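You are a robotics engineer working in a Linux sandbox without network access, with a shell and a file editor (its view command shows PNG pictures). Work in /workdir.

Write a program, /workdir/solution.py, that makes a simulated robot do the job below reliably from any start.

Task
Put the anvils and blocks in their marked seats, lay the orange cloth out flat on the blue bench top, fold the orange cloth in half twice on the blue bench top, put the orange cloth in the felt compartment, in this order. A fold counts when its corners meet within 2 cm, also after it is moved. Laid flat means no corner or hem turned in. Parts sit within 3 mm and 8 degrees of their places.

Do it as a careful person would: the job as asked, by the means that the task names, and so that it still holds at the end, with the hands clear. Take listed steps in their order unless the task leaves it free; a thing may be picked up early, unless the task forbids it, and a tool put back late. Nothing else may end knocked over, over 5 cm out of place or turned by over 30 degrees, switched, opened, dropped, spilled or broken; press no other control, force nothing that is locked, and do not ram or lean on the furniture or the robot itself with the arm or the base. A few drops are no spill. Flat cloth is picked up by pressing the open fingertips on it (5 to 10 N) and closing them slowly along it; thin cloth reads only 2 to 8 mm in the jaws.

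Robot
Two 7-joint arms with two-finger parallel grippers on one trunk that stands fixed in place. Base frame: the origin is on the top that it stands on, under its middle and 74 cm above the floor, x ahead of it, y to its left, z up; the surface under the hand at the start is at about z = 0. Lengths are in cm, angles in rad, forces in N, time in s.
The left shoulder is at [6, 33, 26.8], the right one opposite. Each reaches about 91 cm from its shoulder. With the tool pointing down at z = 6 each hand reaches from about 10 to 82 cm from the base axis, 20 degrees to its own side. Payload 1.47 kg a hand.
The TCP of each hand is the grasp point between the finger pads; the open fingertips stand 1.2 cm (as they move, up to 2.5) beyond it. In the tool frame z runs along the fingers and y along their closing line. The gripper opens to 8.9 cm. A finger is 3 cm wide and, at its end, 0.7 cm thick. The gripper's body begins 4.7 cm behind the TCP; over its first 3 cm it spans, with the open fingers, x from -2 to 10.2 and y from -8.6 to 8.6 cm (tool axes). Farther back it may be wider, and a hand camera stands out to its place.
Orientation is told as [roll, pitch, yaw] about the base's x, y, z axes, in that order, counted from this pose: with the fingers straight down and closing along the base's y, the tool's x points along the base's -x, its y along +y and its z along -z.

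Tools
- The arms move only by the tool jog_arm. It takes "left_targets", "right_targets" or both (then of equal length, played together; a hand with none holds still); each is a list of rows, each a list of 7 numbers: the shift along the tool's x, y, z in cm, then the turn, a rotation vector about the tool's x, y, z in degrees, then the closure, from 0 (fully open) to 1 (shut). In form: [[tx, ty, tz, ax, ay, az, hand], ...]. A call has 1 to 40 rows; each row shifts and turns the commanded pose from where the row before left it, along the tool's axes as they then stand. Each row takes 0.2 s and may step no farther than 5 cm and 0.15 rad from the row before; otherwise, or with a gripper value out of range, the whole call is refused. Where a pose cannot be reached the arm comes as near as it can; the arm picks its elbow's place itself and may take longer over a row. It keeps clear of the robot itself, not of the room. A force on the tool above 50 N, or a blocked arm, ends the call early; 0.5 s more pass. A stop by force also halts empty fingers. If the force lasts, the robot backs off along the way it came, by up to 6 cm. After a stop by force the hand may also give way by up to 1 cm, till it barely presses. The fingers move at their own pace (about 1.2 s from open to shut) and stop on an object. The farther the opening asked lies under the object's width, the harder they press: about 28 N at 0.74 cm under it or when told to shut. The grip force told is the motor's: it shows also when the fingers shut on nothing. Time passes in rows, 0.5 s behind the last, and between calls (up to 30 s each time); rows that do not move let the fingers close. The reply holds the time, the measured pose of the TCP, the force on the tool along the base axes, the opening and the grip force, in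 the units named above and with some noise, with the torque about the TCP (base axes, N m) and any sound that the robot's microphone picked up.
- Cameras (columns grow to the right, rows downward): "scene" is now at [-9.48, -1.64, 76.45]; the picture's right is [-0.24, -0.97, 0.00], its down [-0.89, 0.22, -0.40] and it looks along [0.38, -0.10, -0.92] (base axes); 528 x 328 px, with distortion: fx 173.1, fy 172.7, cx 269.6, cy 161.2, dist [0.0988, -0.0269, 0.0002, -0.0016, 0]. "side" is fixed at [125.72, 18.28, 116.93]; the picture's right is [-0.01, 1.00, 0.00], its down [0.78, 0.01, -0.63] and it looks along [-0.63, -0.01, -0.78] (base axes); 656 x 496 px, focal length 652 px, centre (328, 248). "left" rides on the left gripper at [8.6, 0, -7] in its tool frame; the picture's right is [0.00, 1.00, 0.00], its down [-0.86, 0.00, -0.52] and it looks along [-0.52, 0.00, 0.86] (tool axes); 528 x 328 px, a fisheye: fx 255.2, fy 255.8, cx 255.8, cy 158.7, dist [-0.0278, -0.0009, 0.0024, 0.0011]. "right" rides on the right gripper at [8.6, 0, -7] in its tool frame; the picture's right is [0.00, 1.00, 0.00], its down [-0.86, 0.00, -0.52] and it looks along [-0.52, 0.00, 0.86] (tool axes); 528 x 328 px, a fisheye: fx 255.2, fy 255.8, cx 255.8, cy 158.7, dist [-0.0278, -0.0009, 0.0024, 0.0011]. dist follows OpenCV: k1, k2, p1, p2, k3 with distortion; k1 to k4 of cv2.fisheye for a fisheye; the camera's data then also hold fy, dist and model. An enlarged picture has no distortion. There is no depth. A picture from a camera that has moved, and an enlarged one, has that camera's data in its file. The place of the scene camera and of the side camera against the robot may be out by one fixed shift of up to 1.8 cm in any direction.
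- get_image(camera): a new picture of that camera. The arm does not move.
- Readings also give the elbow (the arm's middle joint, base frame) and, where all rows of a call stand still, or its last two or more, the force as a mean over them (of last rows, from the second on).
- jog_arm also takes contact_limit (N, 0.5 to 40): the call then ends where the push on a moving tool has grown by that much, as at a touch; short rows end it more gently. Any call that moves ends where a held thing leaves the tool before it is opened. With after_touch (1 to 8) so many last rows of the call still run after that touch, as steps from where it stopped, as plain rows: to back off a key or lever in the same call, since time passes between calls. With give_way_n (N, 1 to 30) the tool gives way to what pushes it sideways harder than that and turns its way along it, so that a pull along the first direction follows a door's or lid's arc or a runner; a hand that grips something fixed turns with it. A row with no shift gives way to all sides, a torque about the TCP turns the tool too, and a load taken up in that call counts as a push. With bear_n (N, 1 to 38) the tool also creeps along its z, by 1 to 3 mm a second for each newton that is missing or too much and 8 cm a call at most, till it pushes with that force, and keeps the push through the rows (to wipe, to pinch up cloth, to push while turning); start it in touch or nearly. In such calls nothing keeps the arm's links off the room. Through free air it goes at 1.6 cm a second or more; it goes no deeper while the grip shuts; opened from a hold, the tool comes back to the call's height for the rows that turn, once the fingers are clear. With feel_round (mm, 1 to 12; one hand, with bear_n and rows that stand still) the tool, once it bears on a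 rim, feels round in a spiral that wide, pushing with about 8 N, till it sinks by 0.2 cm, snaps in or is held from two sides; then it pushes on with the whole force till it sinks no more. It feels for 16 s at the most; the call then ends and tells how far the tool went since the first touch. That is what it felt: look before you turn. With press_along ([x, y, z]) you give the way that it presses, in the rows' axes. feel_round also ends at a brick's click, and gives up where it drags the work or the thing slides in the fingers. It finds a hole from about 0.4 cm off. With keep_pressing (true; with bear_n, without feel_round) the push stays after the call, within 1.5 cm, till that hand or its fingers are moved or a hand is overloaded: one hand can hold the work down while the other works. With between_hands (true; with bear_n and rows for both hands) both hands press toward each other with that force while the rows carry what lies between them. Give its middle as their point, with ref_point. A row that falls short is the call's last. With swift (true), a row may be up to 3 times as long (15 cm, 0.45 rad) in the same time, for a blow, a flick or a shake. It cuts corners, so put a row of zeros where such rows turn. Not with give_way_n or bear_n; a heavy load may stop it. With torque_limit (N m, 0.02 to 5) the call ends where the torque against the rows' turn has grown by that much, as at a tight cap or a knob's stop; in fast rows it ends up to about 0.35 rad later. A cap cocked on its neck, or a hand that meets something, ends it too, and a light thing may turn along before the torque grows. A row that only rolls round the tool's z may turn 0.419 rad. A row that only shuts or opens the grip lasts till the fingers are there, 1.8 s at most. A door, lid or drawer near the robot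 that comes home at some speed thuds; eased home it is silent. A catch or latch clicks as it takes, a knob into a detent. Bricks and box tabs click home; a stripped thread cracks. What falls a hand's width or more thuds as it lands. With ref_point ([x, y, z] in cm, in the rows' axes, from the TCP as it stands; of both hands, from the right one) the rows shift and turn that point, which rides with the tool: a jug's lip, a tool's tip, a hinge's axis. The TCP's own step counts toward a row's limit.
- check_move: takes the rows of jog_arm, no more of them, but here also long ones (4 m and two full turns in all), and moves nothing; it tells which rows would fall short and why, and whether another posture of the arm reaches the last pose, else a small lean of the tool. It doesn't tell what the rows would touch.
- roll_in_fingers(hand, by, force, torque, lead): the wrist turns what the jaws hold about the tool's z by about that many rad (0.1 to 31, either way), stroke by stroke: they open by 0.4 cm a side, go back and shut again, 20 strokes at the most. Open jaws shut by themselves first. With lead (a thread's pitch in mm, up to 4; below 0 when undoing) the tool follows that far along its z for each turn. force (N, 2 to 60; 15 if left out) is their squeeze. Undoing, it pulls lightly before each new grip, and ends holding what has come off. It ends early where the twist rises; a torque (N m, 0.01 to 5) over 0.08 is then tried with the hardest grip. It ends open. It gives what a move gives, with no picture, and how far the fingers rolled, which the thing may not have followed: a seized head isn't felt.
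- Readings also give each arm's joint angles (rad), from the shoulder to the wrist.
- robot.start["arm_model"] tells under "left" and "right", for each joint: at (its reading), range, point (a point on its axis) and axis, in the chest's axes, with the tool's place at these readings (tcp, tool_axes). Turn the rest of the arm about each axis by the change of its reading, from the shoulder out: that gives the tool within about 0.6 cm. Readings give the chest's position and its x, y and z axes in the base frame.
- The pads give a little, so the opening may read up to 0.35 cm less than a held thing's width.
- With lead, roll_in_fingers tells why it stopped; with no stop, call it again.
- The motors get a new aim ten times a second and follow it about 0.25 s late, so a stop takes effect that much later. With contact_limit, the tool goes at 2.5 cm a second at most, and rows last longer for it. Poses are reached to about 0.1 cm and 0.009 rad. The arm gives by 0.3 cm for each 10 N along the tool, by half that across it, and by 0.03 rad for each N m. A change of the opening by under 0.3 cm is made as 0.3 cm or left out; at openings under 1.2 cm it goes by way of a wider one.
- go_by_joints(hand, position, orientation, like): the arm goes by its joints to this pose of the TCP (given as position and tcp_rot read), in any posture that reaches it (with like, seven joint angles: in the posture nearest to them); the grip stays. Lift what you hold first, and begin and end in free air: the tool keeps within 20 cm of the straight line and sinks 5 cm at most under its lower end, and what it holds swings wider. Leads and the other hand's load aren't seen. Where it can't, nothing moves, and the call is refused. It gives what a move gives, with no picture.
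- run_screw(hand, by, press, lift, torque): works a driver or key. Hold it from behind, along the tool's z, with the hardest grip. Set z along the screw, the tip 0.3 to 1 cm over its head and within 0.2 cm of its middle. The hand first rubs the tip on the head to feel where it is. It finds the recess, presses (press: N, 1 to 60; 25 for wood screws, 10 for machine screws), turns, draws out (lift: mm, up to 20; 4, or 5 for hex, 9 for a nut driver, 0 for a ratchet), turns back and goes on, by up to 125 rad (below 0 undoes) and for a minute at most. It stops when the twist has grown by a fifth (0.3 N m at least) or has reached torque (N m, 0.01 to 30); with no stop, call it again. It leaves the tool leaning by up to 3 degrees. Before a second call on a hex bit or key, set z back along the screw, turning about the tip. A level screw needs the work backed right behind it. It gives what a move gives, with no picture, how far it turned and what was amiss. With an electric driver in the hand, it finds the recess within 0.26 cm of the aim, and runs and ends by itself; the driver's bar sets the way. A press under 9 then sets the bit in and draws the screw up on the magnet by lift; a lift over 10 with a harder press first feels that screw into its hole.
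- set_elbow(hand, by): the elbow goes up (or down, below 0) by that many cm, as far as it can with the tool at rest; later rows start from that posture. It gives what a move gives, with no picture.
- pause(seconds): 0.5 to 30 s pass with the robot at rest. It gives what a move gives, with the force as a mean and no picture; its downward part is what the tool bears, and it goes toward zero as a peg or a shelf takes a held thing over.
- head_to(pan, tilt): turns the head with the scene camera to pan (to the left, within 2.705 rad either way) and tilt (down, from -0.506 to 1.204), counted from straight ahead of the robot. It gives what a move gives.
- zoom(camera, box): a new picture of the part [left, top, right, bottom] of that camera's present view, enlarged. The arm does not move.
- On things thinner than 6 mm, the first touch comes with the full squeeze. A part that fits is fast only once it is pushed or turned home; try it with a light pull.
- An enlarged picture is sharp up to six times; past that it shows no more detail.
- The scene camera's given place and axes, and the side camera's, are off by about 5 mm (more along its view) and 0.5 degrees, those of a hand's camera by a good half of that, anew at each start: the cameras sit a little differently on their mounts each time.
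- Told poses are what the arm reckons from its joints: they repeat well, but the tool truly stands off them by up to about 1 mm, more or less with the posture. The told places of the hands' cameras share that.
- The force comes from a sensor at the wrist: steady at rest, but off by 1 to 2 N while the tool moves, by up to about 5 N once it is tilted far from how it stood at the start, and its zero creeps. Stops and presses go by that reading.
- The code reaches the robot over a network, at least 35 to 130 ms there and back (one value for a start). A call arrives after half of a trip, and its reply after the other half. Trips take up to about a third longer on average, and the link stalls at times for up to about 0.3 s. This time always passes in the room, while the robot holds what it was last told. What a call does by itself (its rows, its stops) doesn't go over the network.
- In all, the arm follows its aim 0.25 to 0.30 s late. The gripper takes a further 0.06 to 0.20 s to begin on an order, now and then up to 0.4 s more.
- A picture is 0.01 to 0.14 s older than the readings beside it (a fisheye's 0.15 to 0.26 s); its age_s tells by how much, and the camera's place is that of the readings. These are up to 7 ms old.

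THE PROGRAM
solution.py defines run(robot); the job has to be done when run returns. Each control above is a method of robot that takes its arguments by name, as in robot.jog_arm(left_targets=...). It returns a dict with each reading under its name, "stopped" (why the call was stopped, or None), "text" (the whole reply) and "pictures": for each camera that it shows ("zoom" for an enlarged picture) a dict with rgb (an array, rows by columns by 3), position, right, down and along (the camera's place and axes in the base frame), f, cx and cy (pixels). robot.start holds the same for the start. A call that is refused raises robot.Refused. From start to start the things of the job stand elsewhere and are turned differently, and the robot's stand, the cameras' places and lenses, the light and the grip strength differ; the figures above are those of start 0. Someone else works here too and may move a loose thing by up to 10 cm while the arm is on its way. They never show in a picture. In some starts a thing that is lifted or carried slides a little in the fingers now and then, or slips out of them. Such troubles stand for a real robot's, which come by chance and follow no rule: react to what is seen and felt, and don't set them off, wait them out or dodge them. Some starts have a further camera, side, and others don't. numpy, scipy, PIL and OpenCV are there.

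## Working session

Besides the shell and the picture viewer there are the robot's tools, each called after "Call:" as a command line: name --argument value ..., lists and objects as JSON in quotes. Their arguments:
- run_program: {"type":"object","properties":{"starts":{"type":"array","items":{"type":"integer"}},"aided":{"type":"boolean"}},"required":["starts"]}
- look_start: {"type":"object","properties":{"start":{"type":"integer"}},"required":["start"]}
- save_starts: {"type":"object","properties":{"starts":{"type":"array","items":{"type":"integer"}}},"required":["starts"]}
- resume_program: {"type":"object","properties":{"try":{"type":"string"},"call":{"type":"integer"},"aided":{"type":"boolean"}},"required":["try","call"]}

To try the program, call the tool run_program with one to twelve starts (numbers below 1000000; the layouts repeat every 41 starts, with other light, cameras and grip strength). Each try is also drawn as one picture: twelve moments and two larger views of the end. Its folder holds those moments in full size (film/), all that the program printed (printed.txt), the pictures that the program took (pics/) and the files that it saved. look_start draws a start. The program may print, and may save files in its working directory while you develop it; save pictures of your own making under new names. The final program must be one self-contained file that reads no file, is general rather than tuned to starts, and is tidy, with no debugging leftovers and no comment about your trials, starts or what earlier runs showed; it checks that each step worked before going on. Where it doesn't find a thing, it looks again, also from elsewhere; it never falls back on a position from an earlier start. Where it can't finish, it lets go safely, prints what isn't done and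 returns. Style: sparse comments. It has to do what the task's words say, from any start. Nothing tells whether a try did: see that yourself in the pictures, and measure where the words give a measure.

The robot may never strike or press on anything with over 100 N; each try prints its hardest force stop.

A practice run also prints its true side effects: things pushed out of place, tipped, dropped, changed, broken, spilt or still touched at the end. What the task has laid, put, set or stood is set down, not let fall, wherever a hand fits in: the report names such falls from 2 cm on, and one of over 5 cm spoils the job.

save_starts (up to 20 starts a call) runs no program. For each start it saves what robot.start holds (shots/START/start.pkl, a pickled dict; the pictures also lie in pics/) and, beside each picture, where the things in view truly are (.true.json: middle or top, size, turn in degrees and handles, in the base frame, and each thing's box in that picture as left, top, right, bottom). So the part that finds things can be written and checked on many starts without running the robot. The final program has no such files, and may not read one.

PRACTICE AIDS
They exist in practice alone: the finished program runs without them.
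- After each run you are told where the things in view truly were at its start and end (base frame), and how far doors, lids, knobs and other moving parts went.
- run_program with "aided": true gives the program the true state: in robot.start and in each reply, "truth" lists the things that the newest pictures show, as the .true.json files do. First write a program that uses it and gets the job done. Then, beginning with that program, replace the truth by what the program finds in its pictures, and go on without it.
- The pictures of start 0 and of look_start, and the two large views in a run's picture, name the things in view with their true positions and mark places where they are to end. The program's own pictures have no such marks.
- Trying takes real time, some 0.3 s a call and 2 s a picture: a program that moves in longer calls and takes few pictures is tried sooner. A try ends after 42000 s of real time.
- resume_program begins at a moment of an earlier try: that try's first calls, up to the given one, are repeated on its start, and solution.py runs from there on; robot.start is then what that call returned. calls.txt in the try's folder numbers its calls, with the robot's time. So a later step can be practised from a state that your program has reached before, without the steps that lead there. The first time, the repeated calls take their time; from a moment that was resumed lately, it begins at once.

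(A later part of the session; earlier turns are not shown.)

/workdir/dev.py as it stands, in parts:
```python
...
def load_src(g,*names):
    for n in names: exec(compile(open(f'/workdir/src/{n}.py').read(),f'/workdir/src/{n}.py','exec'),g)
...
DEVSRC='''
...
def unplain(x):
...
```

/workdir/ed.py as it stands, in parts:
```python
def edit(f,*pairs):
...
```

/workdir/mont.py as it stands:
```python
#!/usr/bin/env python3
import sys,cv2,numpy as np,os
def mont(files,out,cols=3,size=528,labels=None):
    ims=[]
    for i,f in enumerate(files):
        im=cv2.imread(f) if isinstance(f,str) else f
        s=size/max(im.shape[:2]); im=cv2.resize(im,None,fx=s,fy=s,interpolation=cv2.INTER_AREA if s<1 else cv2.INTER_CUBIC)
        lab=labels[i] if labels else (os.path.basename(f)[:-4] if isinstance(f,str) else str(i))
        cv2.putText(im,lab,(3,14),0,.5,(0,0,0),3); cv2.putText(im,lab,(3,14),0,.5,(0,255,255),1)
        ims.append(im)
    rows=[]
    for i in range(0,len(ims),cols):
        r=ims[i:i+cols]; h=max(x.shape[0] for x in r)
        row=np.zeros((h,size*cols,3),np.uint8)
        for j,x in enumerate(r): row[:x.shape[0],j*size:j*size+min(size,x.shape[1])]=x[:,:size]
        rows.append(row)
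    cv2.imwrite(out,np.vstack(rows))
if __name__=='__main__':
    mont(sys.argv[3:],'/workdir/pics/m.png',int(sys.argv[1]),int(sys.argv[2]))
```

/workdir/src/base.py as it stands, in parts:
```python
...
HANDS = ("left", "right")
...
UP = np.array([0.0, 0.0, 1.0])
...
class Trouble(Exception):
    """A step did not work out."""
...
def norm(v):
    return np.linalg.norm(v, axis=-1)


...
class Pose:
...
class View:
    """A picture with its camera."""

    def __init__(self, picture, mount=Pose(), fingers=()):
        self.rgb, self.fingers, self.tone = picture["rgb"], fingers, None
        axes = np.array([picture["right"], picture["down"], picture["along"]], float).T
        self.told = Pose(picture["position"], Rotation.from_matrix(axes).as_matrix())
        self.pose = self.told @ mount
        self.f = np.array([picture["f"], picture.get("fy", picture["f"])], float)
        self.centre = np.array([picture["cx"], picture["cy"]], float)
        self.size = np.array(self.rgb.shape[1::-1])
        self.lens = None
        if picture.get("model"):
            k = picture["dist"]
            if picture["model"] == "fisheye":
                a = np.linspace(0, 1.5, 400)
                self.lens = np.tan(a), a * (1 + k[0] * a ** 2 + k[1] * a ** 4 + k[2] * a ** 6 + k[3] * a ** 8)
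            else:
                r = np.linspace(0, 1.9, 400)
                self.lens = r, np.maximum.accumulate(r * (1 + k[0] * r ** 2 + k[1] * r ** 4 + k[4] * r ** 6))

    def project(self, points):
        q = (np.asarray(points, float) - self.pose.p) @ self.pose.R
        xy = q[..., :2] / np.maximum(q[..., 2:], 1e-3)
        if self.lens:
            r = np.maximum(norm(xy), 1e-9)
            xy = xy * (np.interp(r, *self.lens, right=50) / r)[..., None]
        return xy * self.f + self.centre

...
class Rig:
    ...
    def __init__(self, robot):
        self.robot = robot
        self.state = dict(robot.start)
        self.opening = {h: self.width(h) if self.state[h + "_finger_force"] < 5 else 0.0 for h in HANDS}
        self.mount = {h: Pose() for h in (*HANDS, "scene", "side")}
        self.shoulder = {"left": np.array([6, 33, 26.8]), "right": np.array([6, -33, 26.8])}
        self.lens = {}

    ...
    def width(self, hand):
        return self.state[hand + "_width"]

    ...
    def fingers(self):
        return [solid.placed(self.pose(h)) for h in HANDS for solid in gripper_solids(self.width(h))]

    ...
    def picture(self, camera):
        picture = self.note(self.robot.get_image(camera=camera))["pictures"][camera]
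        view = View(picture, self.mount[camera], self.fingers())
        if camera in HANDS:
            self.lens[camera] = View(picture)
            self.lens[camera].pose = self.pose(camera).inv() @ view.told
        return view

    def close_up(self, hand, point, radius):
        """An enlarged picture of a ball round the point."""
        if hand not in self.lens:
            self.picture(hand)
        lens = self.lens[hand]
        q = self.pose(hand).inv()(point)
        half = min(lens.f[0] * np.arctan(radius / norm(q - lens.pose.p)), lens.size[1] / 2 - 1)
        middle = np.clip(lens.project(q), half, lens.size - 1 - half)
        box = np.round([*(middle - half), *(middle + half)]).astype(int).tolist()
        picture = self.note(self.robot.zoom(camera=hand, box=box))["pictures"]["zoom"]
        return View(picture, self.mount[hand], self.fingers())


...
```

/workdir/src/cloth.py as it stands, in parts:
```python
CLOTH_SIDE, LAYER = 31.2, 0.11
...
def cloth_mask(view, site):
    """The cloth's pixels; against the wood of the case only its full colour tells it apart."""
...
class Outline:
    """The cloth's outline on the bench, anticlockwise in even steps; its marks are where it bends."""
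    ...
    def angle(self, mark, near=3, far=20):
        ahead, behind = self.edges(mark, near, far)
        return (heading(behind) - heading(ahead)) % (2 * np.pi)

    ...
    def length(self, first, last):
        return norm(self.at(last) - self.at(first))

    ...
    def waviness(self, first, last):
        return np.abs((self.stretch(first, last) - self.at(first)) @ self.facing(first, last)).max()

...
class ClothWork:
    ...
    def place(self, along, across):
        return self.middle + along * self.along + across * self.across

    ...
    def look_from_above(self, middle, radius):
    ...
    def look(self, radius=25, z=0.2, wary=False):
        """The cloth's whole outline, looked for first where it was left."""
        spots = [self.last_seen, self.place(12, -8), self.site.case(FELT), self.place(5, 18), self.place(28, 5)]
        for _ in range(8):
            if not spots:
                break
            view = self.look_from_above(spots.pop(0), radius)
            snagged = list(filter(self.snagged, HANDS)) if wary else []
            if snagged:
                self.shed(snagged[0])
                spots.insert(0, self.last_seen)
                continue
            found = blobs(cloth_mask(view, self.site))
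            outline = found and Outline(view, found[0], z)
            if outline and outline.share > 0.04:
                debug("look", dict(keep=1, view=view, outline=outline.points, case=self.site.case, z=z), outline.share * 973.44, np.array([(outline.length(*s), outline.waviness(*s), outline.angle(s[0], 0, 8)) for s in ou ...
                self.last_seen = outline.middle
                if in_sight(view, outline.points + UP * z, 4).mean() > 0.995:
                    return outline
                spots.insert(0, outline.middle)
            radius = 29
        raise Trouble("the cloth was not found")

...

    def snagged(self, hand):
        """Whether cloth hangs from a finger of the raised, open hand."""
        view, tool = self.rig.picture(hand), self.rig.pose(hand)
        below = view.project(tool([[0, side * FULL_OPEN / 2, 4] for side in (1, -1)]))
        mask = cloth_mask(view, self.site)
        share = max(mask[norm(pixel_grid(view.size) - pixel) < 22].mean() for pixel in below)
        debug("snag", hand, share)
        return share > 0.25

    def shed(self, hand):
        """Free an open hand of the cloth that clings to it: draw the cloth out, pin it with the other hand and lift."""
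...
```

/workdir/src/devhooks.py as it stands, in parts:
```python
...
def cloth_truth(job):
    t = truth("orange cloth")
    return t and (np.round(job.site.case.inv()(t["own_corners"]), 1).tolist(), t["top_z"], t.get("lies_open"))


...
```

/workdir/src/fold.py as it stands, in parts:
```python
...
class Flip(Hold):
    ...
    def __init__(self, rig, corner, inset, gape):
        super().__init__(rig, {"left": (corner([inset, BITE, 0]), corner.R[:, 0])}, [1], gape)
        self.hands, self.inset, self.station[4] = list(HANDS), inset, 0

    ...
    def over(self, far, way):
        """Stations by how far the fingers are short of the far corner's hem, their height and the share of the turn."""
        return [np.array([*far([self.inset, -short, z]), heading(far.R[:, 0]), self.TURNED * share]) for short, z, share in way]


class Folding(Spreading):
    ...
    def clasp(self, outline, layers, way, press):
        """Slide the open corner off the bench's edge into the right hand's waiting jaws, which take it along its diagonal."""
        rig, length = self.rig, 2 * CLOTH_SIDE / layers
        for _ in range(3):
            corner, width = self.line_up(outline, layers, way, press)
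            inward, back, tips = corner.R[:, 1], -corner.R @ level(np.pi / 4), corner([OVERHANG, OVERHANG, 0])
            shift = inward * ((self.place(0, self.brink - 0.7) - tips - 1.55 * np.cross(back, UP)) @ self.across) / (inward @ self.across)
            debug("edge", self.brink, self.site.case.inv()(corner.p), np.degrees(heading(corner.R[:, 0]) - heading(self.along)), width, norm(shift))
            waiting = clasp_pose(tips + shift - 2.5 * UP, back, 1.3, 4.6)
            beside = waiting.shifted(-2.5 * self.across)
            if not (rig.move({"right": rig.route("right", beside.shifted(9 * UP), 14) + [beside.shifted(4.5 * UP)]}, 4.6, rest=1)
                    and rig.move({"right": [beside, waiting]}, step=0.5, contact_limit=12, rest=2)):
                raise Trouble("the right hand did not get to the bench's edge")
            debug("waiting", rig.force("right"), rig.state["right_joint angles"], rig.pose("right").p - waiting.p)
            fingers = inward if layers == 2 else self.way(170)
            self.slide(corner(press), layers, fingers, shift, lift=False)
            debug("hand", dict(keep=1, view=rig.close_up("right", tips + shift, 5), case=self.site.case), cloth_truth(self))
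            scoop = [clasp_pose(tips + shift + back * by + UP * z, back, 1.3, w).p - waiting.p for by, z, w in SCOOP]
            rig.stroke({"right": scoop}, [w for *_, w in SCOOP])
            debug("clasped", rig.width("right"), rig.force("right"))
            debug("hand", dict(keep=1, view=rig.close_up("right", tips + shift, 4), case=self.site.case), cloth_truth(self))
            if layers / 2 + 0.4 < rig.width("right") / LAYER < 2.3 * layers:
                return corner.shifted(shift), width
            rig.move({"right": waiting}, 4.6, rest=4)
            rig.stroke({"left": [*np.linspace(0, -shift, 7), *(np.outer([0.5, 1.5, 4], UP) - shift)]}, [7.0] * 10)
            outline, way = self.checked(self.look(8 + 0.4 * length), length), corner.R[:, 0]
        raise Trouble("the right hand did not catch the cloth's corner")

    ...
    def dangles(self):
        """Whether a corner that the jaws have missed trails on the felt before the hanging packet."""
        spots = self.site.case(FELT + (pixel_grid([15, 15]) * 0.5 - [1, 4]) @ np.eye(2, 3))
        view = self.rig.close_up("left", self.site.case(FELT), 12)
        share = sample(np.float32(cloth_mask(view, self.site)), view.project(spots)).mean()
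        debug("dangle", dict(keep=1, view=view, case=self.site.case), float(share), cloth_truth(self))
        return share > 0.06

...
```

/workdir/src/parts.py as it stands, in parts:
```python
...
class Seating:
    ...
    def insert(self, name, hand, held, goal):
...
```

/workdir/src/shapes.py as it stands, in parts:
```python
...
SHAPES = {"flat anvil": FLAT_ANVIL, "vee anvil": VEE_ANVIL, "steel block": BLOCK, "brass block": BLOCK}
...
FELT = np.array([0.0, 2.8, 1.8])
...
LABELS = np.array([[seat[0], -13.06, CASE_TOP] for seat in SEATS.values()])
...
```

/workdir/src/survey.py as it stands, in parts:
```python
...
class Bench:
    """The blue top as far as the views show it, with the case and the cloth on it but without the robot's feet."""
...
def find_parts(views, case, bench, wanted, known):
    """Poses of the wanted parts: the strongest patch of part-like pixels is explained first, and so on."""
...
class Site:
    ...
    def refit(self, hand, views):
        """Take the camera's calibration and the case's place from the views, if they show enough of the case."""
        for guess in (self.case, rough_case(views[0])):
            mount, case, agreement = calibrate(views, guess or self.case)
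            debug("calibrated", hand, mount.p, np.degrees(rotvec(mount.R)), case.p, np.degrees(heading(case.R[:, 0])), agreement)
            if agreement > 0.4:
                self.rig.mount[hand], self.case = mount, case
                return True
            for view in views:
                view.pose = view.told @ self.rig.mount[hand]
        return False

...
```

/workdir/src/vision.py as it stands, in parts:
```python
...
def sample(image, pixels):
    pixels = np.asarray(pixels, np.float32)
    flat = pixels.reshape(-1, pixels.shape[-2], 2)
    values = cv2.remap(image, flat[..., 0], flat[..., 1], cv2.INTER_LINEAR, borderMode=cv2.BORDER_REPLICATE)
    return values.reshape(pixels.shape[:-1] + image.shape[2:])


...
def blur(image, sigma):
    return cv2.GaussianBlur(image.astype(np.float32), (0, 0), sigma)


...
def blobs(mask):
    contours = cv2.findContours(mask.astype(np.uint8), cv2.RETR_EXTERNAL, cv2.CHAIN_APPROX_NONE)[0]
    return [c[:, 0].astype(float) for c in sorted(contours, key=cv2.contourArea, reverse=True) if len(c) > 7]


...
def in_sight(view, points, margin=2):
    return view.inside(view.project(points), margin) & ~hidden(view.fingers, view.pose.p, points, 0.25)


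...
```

View /workdir/pics/m.png

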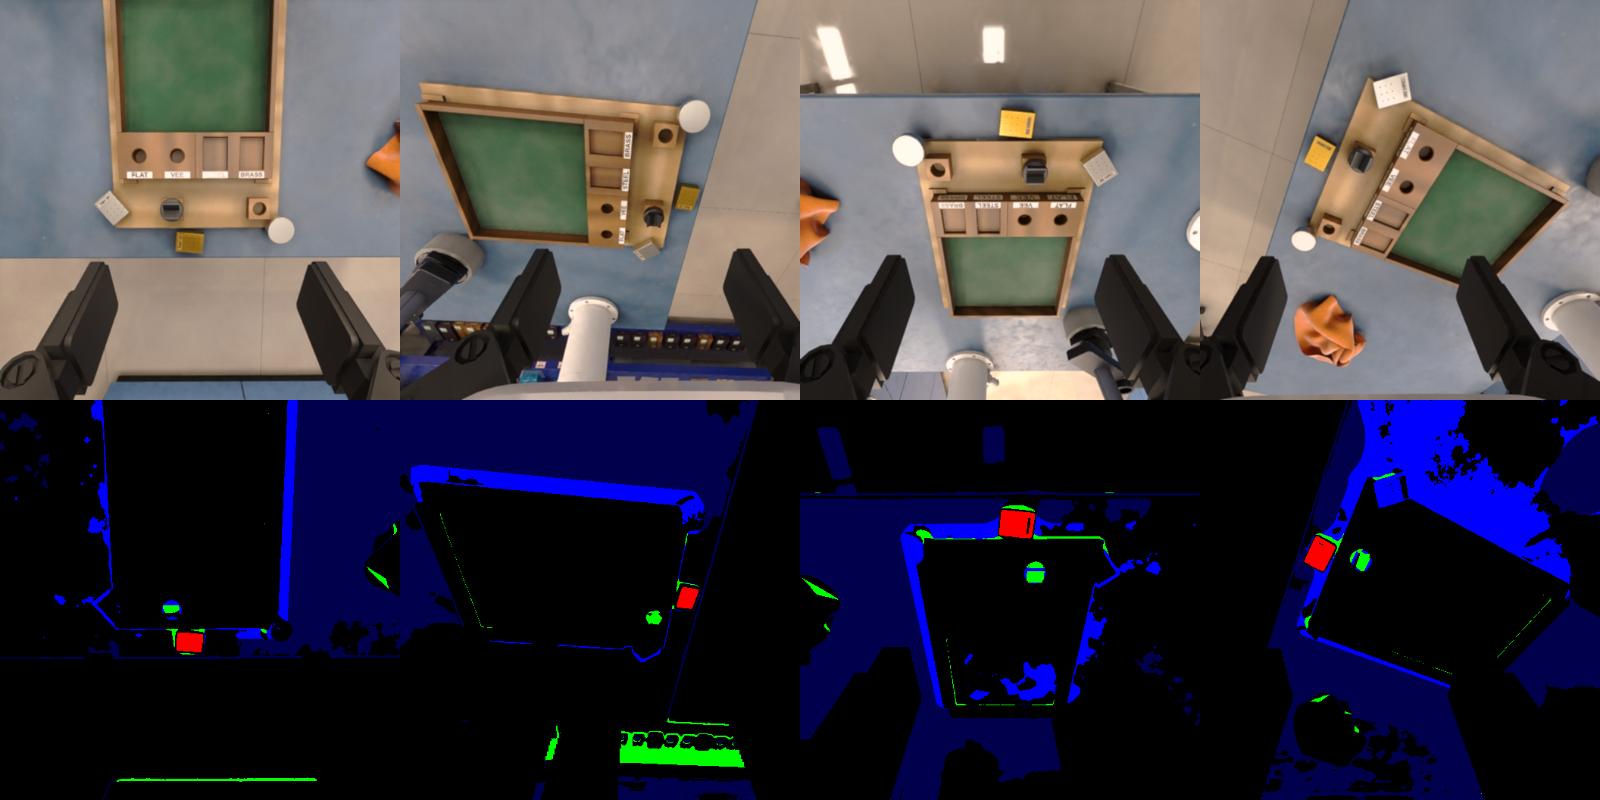

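```bash
cd /workdir; cat src/shapes.py | sed -n 60,168p; sed -n 1,45p src/vision.py; sed -n 105,181p src/vision.py; ls runs/*/d001_found.pkl | wc -l
```

```text
    """Edges of an anticlockwise (y, z) profile drawn out along x."""
    points = np.array([[0, y, z] for y, z in profile], float)
    x = np.array([1.0, 0, 0])
    faces = np.cross(np.roll(points, -1, 0) - points, x)
    edges = []
    for i, p in enumerate(points):
        edges.append(line_edge(p - x * half_x, p + x * half_x, faces[i - 1], faces[i]))
        edges += [line_edge(points[i - 1] + s * half_x, p + s * half_x, faces[i - 1], s) for s in (x, -x)]
    return np.vstack(edges)


def cylinder(radius, low, high):
    return Solid([radius, radius, (high - low) / 2], UP * (high + low) / 2, True)


def tilts(spacing, limit=180):
    """Rotations that tip z over by up to limit degrees, evenly spread."""
    out = []
    for tilt in np.radians(np.arange(0, limit + 1, spacing)):
        n = max(1, round(360 * np.sin(tilt) / spacing))
        out += [turn(level(a) * tilt) for a in np.arange(n) * 2 * np.pi / n]
    return out


def spins(count, span=np.pi):
    return [turn(UP * a) for a in np.arange(count) * span / count]


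class Shape:
    def __init__(self, solids, edges=()):
        self.solids = solids
        rims = [ring_edge(s.pose.p + UP * cap * (s.half[2] - 0.04), s.half[0] - 0.04, cap)
                for s in solids if s.round for cap in (1, -1)]
        self.edges = np.vstack([*edges, *rims])
        self.points = self.edges[:, 0]
        self.foot = min(s.pose.p[2] - s.half[2] for s in solids)

    def placed(self, pose):
        return [s.placed(pose) for s in self.solids]

    def outline(self, eye):
        """Points and tangents of the edges that show from eye, all in the shape's own frame."""
        facing = np.einsum("nij,nj->ni", self.edges[:, 2:], unit(eye - self.points)).max(1) > 0.02
        points, tangents = [self.points[facing]], [self.edges[facing, 1]]
        for s in self.solids:
            if s.round and norm(eye[:2]) > 0.25 * norm(eye):
                along = np.outer(np.arange(0.2 - s.half[2], s.half[2] - 0.1, 0.22), UP)
                for sign in (1, -1):
                    flank = level(heading(eye) + sign * np.arccos(min(1, s.half[0] / norm(eye[:2]))))
                    points.append(s.pose.p + flank * s.half[0] + along)
                    tangents.append(np.tile(UP, (len(along), 1)))
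        points, tangents = np.vstack(points), np.vstack(tangents)
        shown = ~hidden(self.solids, eye, points, -0.07)
        return points[shown], tangents[shown]


FLAT_ANVIL = Shape([cylinder(2.0, 0.25, 1.75), cylinder(0.9, -1.75, 0.29)])
VEE_BODY = Shape([cylinder(1.7, -0.1, 1.1), cylinder(0.9, -2.1, -0.06)])
VEE_ANVIL = Shape(VEE_BODY.solids + [Solid([1.15, 0.22, 0.55], [0, y, 1.55]) for y in (0.93, -0.93)],
                  [prism_edge([(0, 1.1), (1.15, 1.1), (1.15, 2.1), (0.9, 2.1)], 1.15),
                   prism_edge([(0, 1.1), (-0.9, 2.1), (-1.15, 2.1), (-1.15, 1.1)], 1.15)])
BLOCK = Shape([Solid([1.6, 2.2, 0.9], [0, 0, 0])],
              [prism_edge([(-2.17, -0.87), (2.17, -0.87), (2.17, 0.88), (-2.17, 0.88)], 1.57)])
SHAPES = {"flat anvil": FLAT_ANVIL, "vee anvil": VEE_ANVIL, "steel block": BLOCK, "brass block": BLOCK}

# The case's frame: origin on the bench under its middle, x along the labels as they read, y toward the felt.
CASE_TOP = 4.2
FELT = np.array([0.0, 2.8, 1.8])
FELT_HALF = np.array([10.2, 10.0])
SEATS = {"flat anvil": [-8.0, -10.4, 3.95], "vee anvil": [-2.6, -10.4, 4.3],
         "steel block": [2.8, -10.15, 4.4], "brass block": [8.0, -10.15, 4.4]}
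LABELS = np.array([[seat[0], -13.06, CASE_TOP] for seat in SEATS.values()])
BOARD = Solid([13, 18, 0.6], [0, -3.4, 0.6])
STANDS = [Solid([1.6, 1.6, 1.1], [x, -18.15, 2.3]) for x in (-3.5, 9.5)]
CASE = Shape([BOARD, *STANDS, Solid([11, 3.2, 1.5], [0, -10.4, 2.7]), Solid([11, 0.4, 1.5], [0, 13.2, 2.7]),
              Solid([*FELT_HALF, 0.3], FELT - UP * 0.3), *[Solid([0.4, 10.4, 1.5], [x, 3.2, 2.7]) for x in (-10.6, 10.6)],
              *[Solid([1.35, 1.35, 0.25], [x, y, 1.45]) for x in (-10.4, 10.4) for y in (-13, 13)]],
             [*[frame_edge(label, 1.81, 0.47) for label in LABELS], frame_edge(UP * CASE_TOP, 10.96, 13.56, 1.0),
              frame_edge([0, 2.85, CASE_TOP], 10.32, 10.08, 0.7), frame_edge([0, -3.4, 1.2], 12.96, 17.97, 1.5)])
SEAT_ROW = Shape(CASE.solids, [*[frame_edge(label, 1.81, 0.47) for label in LABELS],
                               frame_edge([0, -10.4, CASE_TOP], 10.96, 3.16, 0.6),
                               *[frame_edge(at_height(seat, CASE_TOP), 1.78, 2.39) if SHAPES[name] is BLOCK else
                                 ring_edge(at_height(seat, CASE_TOP), 1.075, 1, False) for name, seat in SEATS.items()]])

ROBOT_FEET = [Solid([radius, radius, 13], [x, y, 13], True) for x, y, radius in ((0, 0, 7.5), (6, 33, 7), (6, -33, 7))]


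def gripper_solids(width):
    """The fingers, their links and the hand's body, in the tool frame."""
    tip, solids = tip_reach(width), []
    for side in (1, -1):
        solids += [Solid([1.55, 0.36, 1.0], [0, side * (width / 2 + 0.36), tip - 1.0]),
                   Solid([1.55, 0.6, 2.3], [0, side * (width / 2 + 0.6), tip - 3.9]),
                   Solid([1.7, 1.7, 2.0], [0, side * (width / 2 + 2.2), tip - 6.3])]
    return solids + [Solid([3.8, 5.5, 5.0], [0, 0, -12.5]), Solid([4.5, 4.5, 8.0], [0, 0, -22], True)]


def gripper_points(width):
    """Points on the skin of the hand and of its camera, in the tool frame."""
    grid = np.stack(np.meshgrid(*[np.linspace(-1, 1, 5)] * 3), -1).reshape(-1, 3)
    grid = grid[np.abs(grid).max(1) == 1]
    camera = [Solid([2.0, 2.5, 2.4], [8.4, 0, -7.8]), Solid([3.0, 2.5, 1.5], [6.0, 0, -11.0])]
    return np.vstack([s.pose(grid * s.half) for s in gripper_solids(width) + camera])


def gap(solids, points):
    """The least distance of the points from the solids and from the bench top."""
    low = points[points[:, 2] < max(9, points[:, 2].min() + 0.1)]
    return min([low[:, 2].min()] + [s.distance(low).min() for s in solids])


SURE, LIKELY = 0.62, 0.45


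def sample(image, pixels):
    pixels = np.asarray(pixels, np.float32)
    flat = pixels.reshape(-1, pixels.shape[-2], 2)
    values = cv2.remap(image, flat[..., 0], flat[..., 1], cv2.INTER_LINEAR, borderMode=cv2.BORDER_REPLICATE)
    return values.reshape(pixels.shape[:-1] + image.shape[2:])


def pixel_grid(size):
    return np.stack(np.meshgrid(np.arange(size[0]), np.arange(size[1])), -1).astype(float)


def blur(image, sigma):
    return cv2.GaussianBlur(image.astype(np.float32), (0, 0), sigma)


def colours(rgb):
    """Hue in degrees, saturation and brightness."""
    return np.moveaxis(cv2.cvtColor(blur(rgb, 0.8) / 255, cv2.COLOR_RGB2HSV), -1, 0)


def blobs(mask):
    contours = cv2.findContours(mask.astype(np.uint8), cv2.RETR_EXTERNAL, cv2.CHAIN_APPROX_NONE)[0]
    return [c[:, 0].astype(float) for c in sorted(contours, key=cv2.contourArea, reverse=True) if len(c) > 7]


def area(points):
    return cv2.contourArea(np.float32(points[:, :2]))


def box_round(points):
    """Middle, long and short side, and direction of the long side of the least rectangle round level points."""
    middle, sides, angle = cv2.minAreaRect(np.float32(points[:, :2]))
    return at_height(middle, 0), max(sides), min(sides), level(np.radians(angle + (90 if sides[1] > sides[0] else 0)))


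def in_sight(view, points, margin=2):
    return view.inside(view.project(points), margin) & ~hidden(view.fingers, view.pose.p, points, 0.25)


def match_edges(view, points, tangents, reach):
    return pose, agreement


def find_felt(view):
    hue, saturation, _ = colours(view.rgb)
    for blob in blobs((hue > 85) & (hue < 178) & (saturation > 0.2))[:8]:
        outline = view.on_level(blob, 3.0)
        middle, long, short, _ = box_round(outline)
        if norm(middle) < 75 and long < 27 and short > 9 and area(outline) > 130:
            return middle
    return None


def find_labels(view):
    """Middles of the white seat labels in view."""
    pale = blur(view.rgb.min(-1), 0.7)
    found = []
    for threshold in range(230, 90, -15):
        for blob in blobs(pale > threshold):
            if 20 < len(blob) < 700:
                middle, long, short, _ = box_round(view.on_level(blob, CASE_TOP))
                if abs(long - 3.6) < 0.35 and abs(short - 0.9) < 0.25 and all(norm(middle - f) > 1 for f in found):
                    found.append(middle)
    return np.reshape(found, (-1, 3)) + UP * CASE_TOP


def rough_case(view):
    """The case's pose from its felt and its row of labels."""
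    felt, labels = find_felt(view), find_labels(view)
    if felt is None:
        return None
    best, best_miss = None, 2.6
    for a in labels:
        for b in labels:
            for i, j in ((0, 3), (0, 2), (1, 3)):
                if abs(norm(b - a) - norm(LABELS[j] - LABELS[i])) < 0.6:
                    R = turn(UP * heading(b - a))
                    case = Pose((a + b - R @ (LABELS[i] + LABELS[j])) / 2, R)
                    miss = np.minimum(norm(case(LABELS)[:, None] - labels).min(1), 1.2).sum()
                    miss += 0.3 * norm(at_height(case(FELT), 0) - felt)
                    if miss < best_miss:
                        best, best_miss = case, miss
    return best


def calibrate(views, case, case_doubt=3.0):
    """Solve for how the camera truly sits on its hand, and for the case, from views from several sides."""
    def unpack(x):
        return Pose(x[:3], turn(x[3:6])), case @ Pose([x[6], x[7], 0], turn(UP * x[8]))

    def misses(x):
        mount, pose = unpack(x)
        out = []
        for view, (points, pixels, normals, *_) in zip(views, pairs):
            view.pose = view.told @ mount
            out.append(((view.project(pose(points)) - pixels) * normals).sum(1))
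        return np.concatenate(out)

    def solve(x, tolerance):
        weight = np.sqrt(60 / (len(misses(x)) + 1)) / 0.05 / (1 + (misses(x) / tolerance) ** 2)
        doubt = np.array([0.25] * 3 + [0.005] * 3 + [case_doubt, case_doubt, case_doubt / 20])
        return least_squares(lambda y: np.concatenate([y / doubt, misses(y) * weight]), x, x_scale=doubt).x

    pairs, x = [], np.zeros(9)
    for view in views:
        labels = find_labels(view)
        seen, known = np.nonzero(norm(labels[:, None] - case(LABELS)) < 1.8)
        pairs.append((np.repeat(LABELS[known], 2, 0), np.repeat(view.project(labels[seen]), 2, 0),
                      np.tile(np.eye(2) * norm(case.p - view.pose.p) / view.f[0], (len(seen), 1))))
    for tolerance in (3.0, 0.3):
        x = solve(x, tolerance)
    for reach in (0.25, 0.15, 0.1):
        misses(x)
        pairs = [edge_pairs(view, CASE, unpack(x)[1], reach) for view in views]
        x = solve(x, reach * 0.7)
    agreement = np.exp(-(misses(x) / 0.08) ** 2).sum() / (sum(p[3] for p in pairs) + 5)
    return *unpack(x), agreement
40
```

```bash
cd /workdir; cat > t36.py <<'E'
from dev import *
load_src(globals(),"base","shapes","vision","survey"); exec(DEVSRC)
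debug=lambda *a:None
rows=[]
for f in sorted(glob.glob('runs/*/d001_found.pkl')):
    d=unplain(pickle.load(open(f,'rb')))
    if 'views' not in d: continue
    case=d['case']; out=[]
    g=np.linspace(-1,1,21)
    P={'felt':FELT+np.dstack([*np.meshgrid(g*6,g*6),np.zeros((21,21))]).reshape(-1,3),
       'wood':np.dstack([*np.meshgrid(g*10,-7.6+g*.2),np.full((21,21),4.2)]).reshape(-1,3),
       'bench':np.vstack([np.dstack([*np.meshgrid(s*(19+g*3),-5+g*16),np.zeros((21,21))]).reshape(-1,3) for s in (1,-1)]),
       'label':np.vstack([l+np.outer(g*1.6,[1,0,0])+[0,s*.33,0] for l in LABELS for s in (1,-1)])}
    for k,p in P.items():
        c=np.vstack([sample(blur(v.rgb,1),v.project(case(p)))[in_sight(v,case(p))] for v in d['views']])
        l=np.log(c+3)
        out+= [np.median(c[:,1]),np.median(l[:,0]-l[:,1]),np.median(l[:,2]-l[:,1])]
    rows.append(out); print(f[5:17].ljust(13),' | '.join('%3.0f %5.2f %5.2f'%tuple(out[i:i+3]) for i in range(0,12,3)))
rows=np.array(rows); print(np.median(rows,0).round(2)); print(rows.std(0).round(2))
E
python t36.py
```

```text
007_start0/d  129 -0.34 -0.20 | 145  0.16 -0.21 | 158 -0.14  0.14 | 230  0.00 -0.01
007_start1/d  104 -0.28 -0.33 | 120  0.24 -0.31 | 129 -0.08  0.09 | 197  0.07 -0.09
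007_start11/  110 -0.33 -0.20 | 122  0.18 -0.21 | 139 -0.11  0.14 | 203  0.02 -0.02
007_start12/  125 -0.36 -0.18 | 137  0.12 -0.19 | 149 -0.18  0.15 | 218 -0.03 -0.01
007_start13/  108 -0.30 -0.23 | 120  0.20 -0.24 | 131 -0.10  0.12 | 194  0.03 -0.04
007_start15/  106 -0.26 -0.20 | 117  0.23 -0.23 | 124 -0.07  0.12 | 188  0.06 -0.04
007_start2/d  106 -0.32 -0.24 | 119  0.21 -0.24 | 134 -0.10  0.13 | 193  0.04 -0.04
007_start22/  133 -0.20 -0.21 | 149  0.24 -0.21 | 162 -0.05  0.11 | 223  0.04 -0.03
007_start3/d  131 -0.23 -0.19 | 143  0.21 -0.21 | 155 -0.09  0.12 | 218  0.03 -0.03
007_start4/d  110 -0.30 -0.23 | 121  0.21 -0.25 | 136 -0.09  0.13 | 200  0.04 -0.03
007_start7/d  117 -0.26 -0.26 | 131  0.22 -0.25 | 134 -0.09  0.09 | 208  0.05 -0.06
007_start9/d  107 -0.32 -0.22 | 117  0.19 -0.25 | 131 -0.12  0.14 | 195  0.02 -0.03
010_start0/d  135 -0.32 -0.19 | 146  0.16 -0.20 | 158 -0.14  0.14 | 230  0.00 -0.01
010_start2/d  107 -0.31 -0.24 | 119  0.21 -0.24 | 133 -0.10  0.13 | 193  0.04 -0.04
010_start3/d  133 -0.23 -0.18 | 145  0.20 -0.21 | 156 -0.09  0.12 | 220  0.03 -0.03
010_start4/d  111 -0.28 -0.21 | 122  0.21 -0.23 | 135 -0.09  0.13 | 199  0.04 -0.03
035_start145  124 -0.29 -0.17 | 134  0.17 -0.20 | 149 -0.12  0.14 | 211  0.01 -0.01
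035_start4/d  111 -0.28 -0.21 | 121  0.21 -0.23 | 135 -0.09  0.13 | 199  0.04 -0.03
035_start41/  108 -0.33 -0.21 | 122  0.20 -0.24 | 132 -0.11  0.16 | 205  0.03 -0.01
035_start42/  125 -0.27 -0.31 | 140  0.20 -0.30 | 153 -0.09  0.07 | 220  0.03 -0.06
035_start43/  112 -0.27 -0.21 | 126  0.23 -0.20 | 136 -0.06  0.14 | 202  0.06 -0.02
035_start44/  122 -0.25 -0.25 | 134  0.21 -0.26 | 145 -0.10  0.08 | 209  0.03 -0.06
035_start46/  106 -0.30 -0.23 | 120  0.20 -0.25 | 130 -0.10  0.11 | 192  0.03 -0.05
035_start48/  114 -0.31 -0.22 | 126  0.16 -0.24 | 139 -0.14  0.12 | 198 -0.01 -0.04
035_start50/  116 -0.37 -0.18 | 130  0.15 -0.18 | 140 -0.14  0.15 | 207 -0.00 -0.01
035_start52/  101 -0.28 -0.30 | 113  0.22 -0.32 | 128 -0.08  0.08 | 186  0.04 -0.07
035_start53/  115 -0.34 -0.18 | 125  0.17 -0.20 | 139 -0.12  0.14 | 202  0.01 -0.01
035_start56/  113 -0.24 -0.26 | 124  0.21 -0.28 | 133 -0.09  0.09 | 194  0.03 -0.05
037_start103  107 -0.33 -0.29 | 118  0.20 -0.32 | 129 -0.12  0.10 | 195  0.03 -0.07
037_start105  112 -0.21 -0.29 | 129  0.27 -0.28 | 136 -0.02  0.05 | 204  0.10 -0.09
037_start107  115 -0.34 -0.20 | 124  0.17 -0.25 | 139 -0.13  0.13 | 201  0.01 -0.03
037_start108  109 -0.31 -0.24 | 121  0.18 -0.25 | 131 -0.11  0.10 | 194  0.01 -0.05
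037_start110  128 -0.32 -0.18 | 140  0.17 -0.22 | 150 -0.13  0.13 | 222  0.01 -0.03
037_start111  123 -0.30 -0.21 | 138  0.18 -0.19 | 143 -0.12  0.14 | 217  0.01 -0.01
037_start82/  118 -0.23 -0.17 | 128  0.21 -0.20 | 137 -0.09  0.13 | 199  0.03 -0.02
037_start83/  114 -0.34 -0.23 | 126  0.16 -0.22 | 133 -0.13  0.12 | 202  0.00 -0.02
037_start84/  123 -0.27 -0.18 | 135  0.19 -0.22 | 145 -0.11  0.12 | 210  0.02 -0.04
037_start96/  109 -0.24 -0.28 | 119  0.24 -0.27 | 126 -0.06  0.08 | 193  0.06 -0.07
037_start97/  106 -0.34 -0.24 | 119  0.21 -0.25 | 126 -0.10  0.11 | 194  0.04 -0.05
037_start98/  106 -0.33 -0.31 | 124  0.19 -0.28 | 129 -0.11  0.09 | 201  0.03 -0.07
[112.81  -0.3   -0.22 124.66   0.2   -0.24 136.05  -0.1    0.12 201.39   0.03  -0.03]
[ 9.11  0.04  0.04  9.5   0.03  0.04  9.89  0.03  0.02 11.22  0.02  0.02]
```

```bash
cd /workdir; cp src/fold.py src/fold_v10.txt; python - <<'E'
from ed import edit
edit('src/base.py',
('''    def __init__(self, picture, mount=Pose(), fingers=()):
        self.rgb, self.fingers, self.tone = picture["rgb"], fingers, None
''','''    def __init__(self, picture, mount=Pose(), fingers=(), gain=1.0):
        self.rgb, self.fingers = picture["rgb"], fingers
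        self.tint(gain)
'''),
('''    def project(self, points):
        q = (np''','''    def tint(self, gain):
        self.rgb, self.tone = np.uint8(np.minimum(self.rgb * gain + 0.5, 255)), None

    def project(self, points):
        q = (np'''),
('''        self.mount = {h: Pose() for h in (*HANDS, "scene", "side")}
''','''        self.mount = dict.fromkeys((*HANDS, "scene"), Pose())
        self.gain = dict.fromkeys(self.mount, 1.0)
'''),
('view = View(picture, self.mount[camera], self.fingers())','view = View(picture, self.mount[camera], self.fingers(), self.gain[camera])'),
('return View(picture, self.mount[hand], self.fingers())','return View(picture, self.mount[hand], self.fingers(), self.gain[hand])'))
edit('src/vision.py',
('''def calibrate(views''','''def white_balance(views, case):
    """The gains that make the labels' paper white."""
    paper = case(np.vstack([label + [x, y, 0] for label in LABELS for x in np.arange(-1.6, 1.7, 0.2) for y in (-0.33, 0.33)]))
    tones = np.vstack([sample(blur(view.rgb, 1), view.project(paper))[in_sight(view, paper)] + 3 for view in views])
    white = np.median(tones / tones[:, 1:2], 0) * [0.985, 1, 1.015] if len(tones) > 50 else np.ones(3)
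    return np.minimum(white.max() / white, 1.35)


def calibrate(views'''))
edit('src/survey.py',
('''                self.rig.mount[hand], self.case = mount, case
                return True
''','''                gain = white_balance(views, case)
                self.rig.mount[hand], self.rig.gain[hand], self.case = mount, self.rig.gain[hand] * gain, case
                for view in views:
                    view.tint(gain)
                return True
'''))
E
cat ed.py; nproc; cat > t37.py <<'E'
import os; os.environ['OMP_NUM_THREADS']=os.environ['OPENBLAS_NUM_THREADS']='1'
from dev import *
load_src(globals(),"base","shapes","vision","survey"); exec(DEVSRC)
cv2.setNumThreads(1)
TN = {'flat anvil': 'flat anvil', 'vee anvil': 'vee anvil', 'steel block': 'steel hardness block', 'brass block': 'brass hardness block'}
def one(f):
    global debug
    d=unplain(pickle.load(open(f,'rb'))); c=[]
    debug=lambda *a:c.append(a)
    g=white_balance(d['views'],d['case'])
    for v in d['views']: v.tint(g)
    p=find_parts(d['views'],d['case'],Bench(d['views'],d['case']),list(SHAPES),{})
    T={t['name']:t for t in d['truth'] or []}
    e=lambda P:[round(float(norm(P[n].p-T[TN[n]]['centre'])),2) if n in P and TN[n] in T else None for n in SHAPES]
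    return f"{f[5:17]} {g.round(2)} cand {len(c)} {e(p)} before {e(d['parts'])}"
from multiprocessing import Pool
fs=[f for f in sorted(glob.glob('runs/03*/d001_found.pkl')+glob.glob('runs/007*/d001_found.pkl'))]
with Pool(os.cpu_count()) as P:
    for r in P.imap(one,fs): print(r,flush=True)
E
time python t37.py
```

```text
def edit(f,*pairs):
    s=open(f).read()
    for old,new in pairs:
        if isinstance(old,tuple):
            a=s.index(old[0]); old=s[a:s.index(old[1],a)] if old[1] else s[a:]
        assert s.count(old)==1,(old,s.count(old))
        s=s.replace(old,new)
    open(f,'w').write(s)
2
007_start0/d [1.02 1.   1.  ] cand 4 [0.2, 0.07, 0.08, 0.08] before [0.21, 0.07, 0.08, 0.08]
007_start1/d [1.   1.05 1.13] cand 4 [0.21, 0.07, 0.14, 0.16] before [0.21, 0.08, 0.14, 0.16]
007_start11/ [1.   1.   1.01] cand 4 [0.11, 0.08, 0.17, 0.07] before [0.11, 0.08, 0.17, 0.07]
007_start12/ [1.06 1.01 1.  ] cand 4 [0.14, 0.11, 0.18, 0.1] before [0.14, 0.11, 0.17, 0.1]
007_start13/ [1.   1.02 1.04] cand 4 [0.15, 0.16, 0.12, 0.09] before [0.15, 0.16, 0.12, 0.09]
007_start15/ [1.   1.04 1.07] cand 4 [0.24, 0.14, 0.1, 0.2] before [0.24, 0.14, 0.1, 0.2]
007_start2/d [1.   1.03 1.05] cand 4 [0.35, 0.11, 0.15, 0.29] before [0.36, 0.12, 0.15, 0.29]
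007_start22/ [1.   1.03 1.04] cand 4 [0.08, 0.02, 0.1, 0.11] before [0.08, 0.02, 0.1, 0.11]
007_start3/d [1.   1.01 1.03] cand 4 [0.16, 0.03, 0.12, 0.16] before [0.16, 0.03, 0.12, 0.16]
007_start4/d [1.   1.02 1.04] cand 4 [0.12, 0.08, 0.16, 0.08] before [0.12, 0.08, 0.15, 0.09]
007_start7/d [1.   1.04 1.09] cand 4 [0.21, 0.03, 0.1, 0.11] before [0.22, 0.03, 0.11, 0.11]
007_start9/d [1.   1.01 1.02] cand 4 [0.13, 0.08, 0.12, 0.09] before [0.13, 0.08, 0.12, 0.09]
035_start145 [1.01 1.   1.  ] cand 4 [0.09, 0.01, 0.11, 0.11] before [0.11, 0.02, 0.11, 0.11]
035_start4/d [1.   1.02 1.03] cand 4 [0.12, 0.09, 0.15, 0.1] before [0.12, 0.09, 0.16, 0.1]
035_start41/ [1.   1.01 1.01] cand 4 [0.2, 0.09, 0.15, 0.12] before [0.2, 0.09, 0.15, 0.12]
035_start42/ [1.   1.01 1.06] cand 4 [0.14, 0.05, 0.07, 0.09] before [0.14, 0.05, 0.07, 0.09]
035_start43/ [1.   1.05 1.06] cand 4 [0.25, 0.03, 0.13, 0.21] before [0.25, 0.03, 0.13, 0.21]
035_start44/ [1.   1.02 1.06] cand 4 [0.16, 0.06, 0.08, 0.1] before [0.16, 0.06, 0.08, 0.1]
035_start46/ [1.   1.02 1.05] cand 4 [0.15, 0.08, 0.07, 0.14] before [0.14, 0.08, 0.07, 0.14]
035_start48/ [1.02 1.   1.03] cand 4 [0.31, 0.15, 0.09, 0.21] before [0.31, 0.15, 0.09, 0.21]
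035_start50/ [1.03 1.01 1.  ] cand 4 [0.13, 0.09, 0.09, 0.12] before [0.13, 0.09, 0.09, 0.12]
035_start52/ [1.   1.02 1.08] cand 4 [0.13, 0.2, 0.3, 0.15] before [0.13, 0.2, 0.3, 0.15]
035_start53/ [1.01 1.   1.  ] cand 4 [0.16, 0.07, 0.12, 0.13] before [0.17, 0.07, 0.12, 0.13]
035_start56/ [1.   1.02 1.05] cand 4 [0.16, 0.12, 0.19, 0.11] before [0.16, 0.12, 0.19, 0.11]
037_start103 [1.   1.01 1.06] cand 4 [0.07, 0.05, 0.09, 0.06] before [0.07, 0.05, 0.09, 0.08]
037_start105 [1.   1.09 1.17] cand 4 [0.11, 0.18, 0.23, 0.15] before [None, None, None, 0.15]
037_start107 [1.   1.   1.01] cand 4 [0.27, 0.18, 0.15, 0.26] before [0.27, 0.18, 0.16, 0.26]
037_start108 [1.   1.   1.03] cand 4 [0.17, 0.02, 0.08, 0.12] before [0.17, 0.02, 0.08, 0.13]
037_start110 [1.   1.   1.01] cand 4 [0.14, 0.04, 0.14, 0.11] before [0.14, 0.04, 0.13, 0.11]
037_start111 [1. 1. 1.] cand 4 [0.13, 0.05, 0.09, 0.06] before [0.13, 0.05, 0.09, 0.06]
037_start82/ [1.   1.01 1.02] cand 4 [0.04, 0.06, 0.12, 0.07] before [0.04, 0.06, 0.12, 0.07]
037_start83/ [1.01 1.   1.01] cand 4 [0.19, 0.12, 0.16, 0.18] before [0.19, 0.12, 0.16, 0.18]
037_start84/ [1.   1.01 1.03] cand 4 [0.24, 0.08, 0.12, 0.18] before [0.24, 0.09, 0.12, 0.18]
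037_start96/ [1.   1.04 1.1 ] cand 4 [0.14, 0.12, 0.11, 0.14] before [0.14, 0.12, 0.11, 0.13]
037_start97/ [1.   1.03 1.06] cand 4 [0.09, 0.06, 0.11, 0.06] before [0.09, 0.06, 0.1, 0.06]
037_start98/ [1.   1.02 1.07] cand 4 [0.12, 0.1, 0.1, 0.11] before [0.12, 0.1, 0.1, 0.11]
real	4m44.268s
user	9m0.012s
sys	0m2.402s
```

```bash
cd /workdir; python - <<'E'
from ed import edit
edit('src/cloth.py',
(('        spots = [self.last_seen, self.place(12, -8)','        raise Trouble("the cloth was not found")'),
'''        spots, partial = [self.last_seen, self.place(12, -8), self.site.case(FELT), self.place(5, 18), self.place(28, 5)], None
        for attempt in range(10):
            if not spots:
                break
            view = self.look_from_above(spots.pop(0), radius)
            snagged = [h for h in HANDS if wary and self.cloth_at_fingers(h) > (0.25 if attempt < 2 else 0.07)]
            if snagged:
                self.shed(snagged[0])
                spots.insert(0, self.last_seen)
                continue
            found = blobs(cloth_mask(view, self.site))
            outline = found and Outline(view, found[0], z)
            if outline and outline.share > 0.04:
                debug("look", dict(keep=1, view=view, outline=outline.points, case=self.site.case, z=z), outline.share * 973.44, np.array([(outline.length(*s), outline.waviness(*s), outline.angle(s[0], 0, 8)) for s in outline.sides]).T.round(1).tolist(), cloth_truth(self))
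                self.last_seen, partial = outline.middle, outline
                if in_sight(view, outline.points + UP * z, 4).mean() > 0.995:
                    return outline
                spots.insert(0, outline.middle)
            radius = 29
        if wary and partial:
            return partial
'''),
('''    def snagged(self, hand):
        """Whether cloth hangs from a finger of the raised, open hand."""''','''    def cloth_at_fingers(self, hand):
        """How much cloth shows just below a finger of the raised, open hand."""'''),
('return share > 0.25','return share'))
edit('src/fold.py',
('far([self.inset, -short, z])','far([self.inset - 0.5, -short, z])'),
('if layers / 2 + 0.4 < rig.width("right") / LAYER < 2.3 * layers:','if min(layers - 0.6, 1.9) < rig.width("right") / LAYER < 2.3 * layers:'))
E
cat t18.py; cat t29.py; ls runs/0{43,46,48,49}*/d*_front.pkl | wc -l
```

```text
from dev import *
load_src(globals(),"base","shapes","vision","survey","cloth"); exec(DEVSRC)
load_src(globals(),'spread','fold')
def debug(*a): pass
ims=[];rows=[]
for g in sorted(sum([glob.glob(f'runs/{int(r):03d}_start*/d*_front.pkl') for r in sys.argv[1].split(',')],[])):
    run,s,n=int(g[5:8]),int(g.split('start')[1].split('/')[0]),int(g.split('/d')[-1][:3])
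    d=kept(run,s,n); v=d['view']; T=np.array([t for t in d['truth'] if t['name']=='orange cloth'][0]['own_corners'])
    T=T[norm(T-d['corner'])<9]
    if len(sys.argv)>2 and str(len(T)) not in sys.argv[2]: continue
    t0=time.time(); DBG={}
    P=layer_corners(v,d['corner'],d['inward'],CASE.placed(d['case']))[:len(T) or 2]; DBG['sc']=np.arange(9)/100
    T=T if len(T) else d['corner'][None]
    err=norm(T[:,None]-T).max(); est=norm(P[:,None]-P).max() if len(P) else -1
    TP=v.on_level(v.project(T),d['corner'][2]+.3); app=norm(TP[:,None]-TP).max()
    rows.append((err,app,est,len(P),len(T),s,n))
    im=v.rgb[::-1,::-1,::-1].copy()
    for q in v.project(T): cv2.circle(im,tuple(np.int32(527-q).tolist()),4,(255,255,255),-1)
    for q,sc in zip(v.project(P),DBG['sc']):
        cv2.circle(im,tuple(np.int32(527-q).tolist()),10,(0,255,0),2); cv2.putText(im,'%d'%(sc*100),tuple(np.int32(527-q+[-10,32]).tolist()),0,.7,(0,255,0),2)
    im=cv2.resize(im[64:464,14:514],(300,240),interpolation=cv2.INTER_AREA)
    cv2.putText(im,f'{s}#{n} true {err:.2f} est {est:.2f}',(1,12),0,.45,(0,0,0),1)
    if len(sys.argv)>3: im=np.vstack([im,cv2.resize(np.uint8(np.clip(DBG['edge'],0,1)*255),(300,300))[...,None].repeat(3,2)])
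    ims.append(im)
print(time.time()-t0)
print('; '.join('%.2f %.2f %.2f %d/%d %d#%d'%r for r in sorted(rows)))
ims+=[np.zeros_like(ims[0])]*(-len(ims)%6)
cv2.imwrite('pics/m.png',np.vstack([np.hstack(ims[i:i+6]) for i in range(0,len(ims),6)]))
"""t29.py run : fold-2 summary per attempt"""
import sys,glob,re,ast
import numpy as np
np.set_printoptions(precision=1,suppress=True,linewidth=200)
for f in sorted(glob.glob(f'runs/{int(sys.argv[1]):03d}_start*/log.txt'),key=lambda f:int(re.search(r'start(\d+)',f)[1])):
    L=[l.split('] ',1)[1].strip() for l in open(f)]
    s=re.search(r'start(\d+)',f)[1]
    V=[l for l in L if l.startswith('V:')]
    for i,l in enumerate(L):
        if l=='ACT: f2':
            o=[s,V[0][3:] if V else '']
            for t in L[i+1:]:
                if t.startswith('ACT') and not t.startswith('ACT: i') or t.startswith('TROUBLE'): break
                if t.startswith('clasped'): o.append('c'+t.split()[1])
                if t.startswith('pinched'): o.append('p'+t.split()[1])
                if t.startswith('peek'):
                    m=re.match(r'peek: #(\d+) (\[[\d., ]+\])?',t); o.append('#'+m[1]+(m[2] or ''))
                if t.startswith('front'):
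                    m=re.search(r'#(\d+) .*SPREAD (\S+) \(.ERR., ([\d.]+)\) \((\[\[.*\]\])',t)
                    if m:
                        c=np.array(ast.literal_eval(m[4])); o.append(f'\n     front#{m[1]} seen {m[2]} true {m[3]} '+str((c-[*c.mean(0)[:2],0]).round(1).tolist()))
            print(' '.join(o))
312
```

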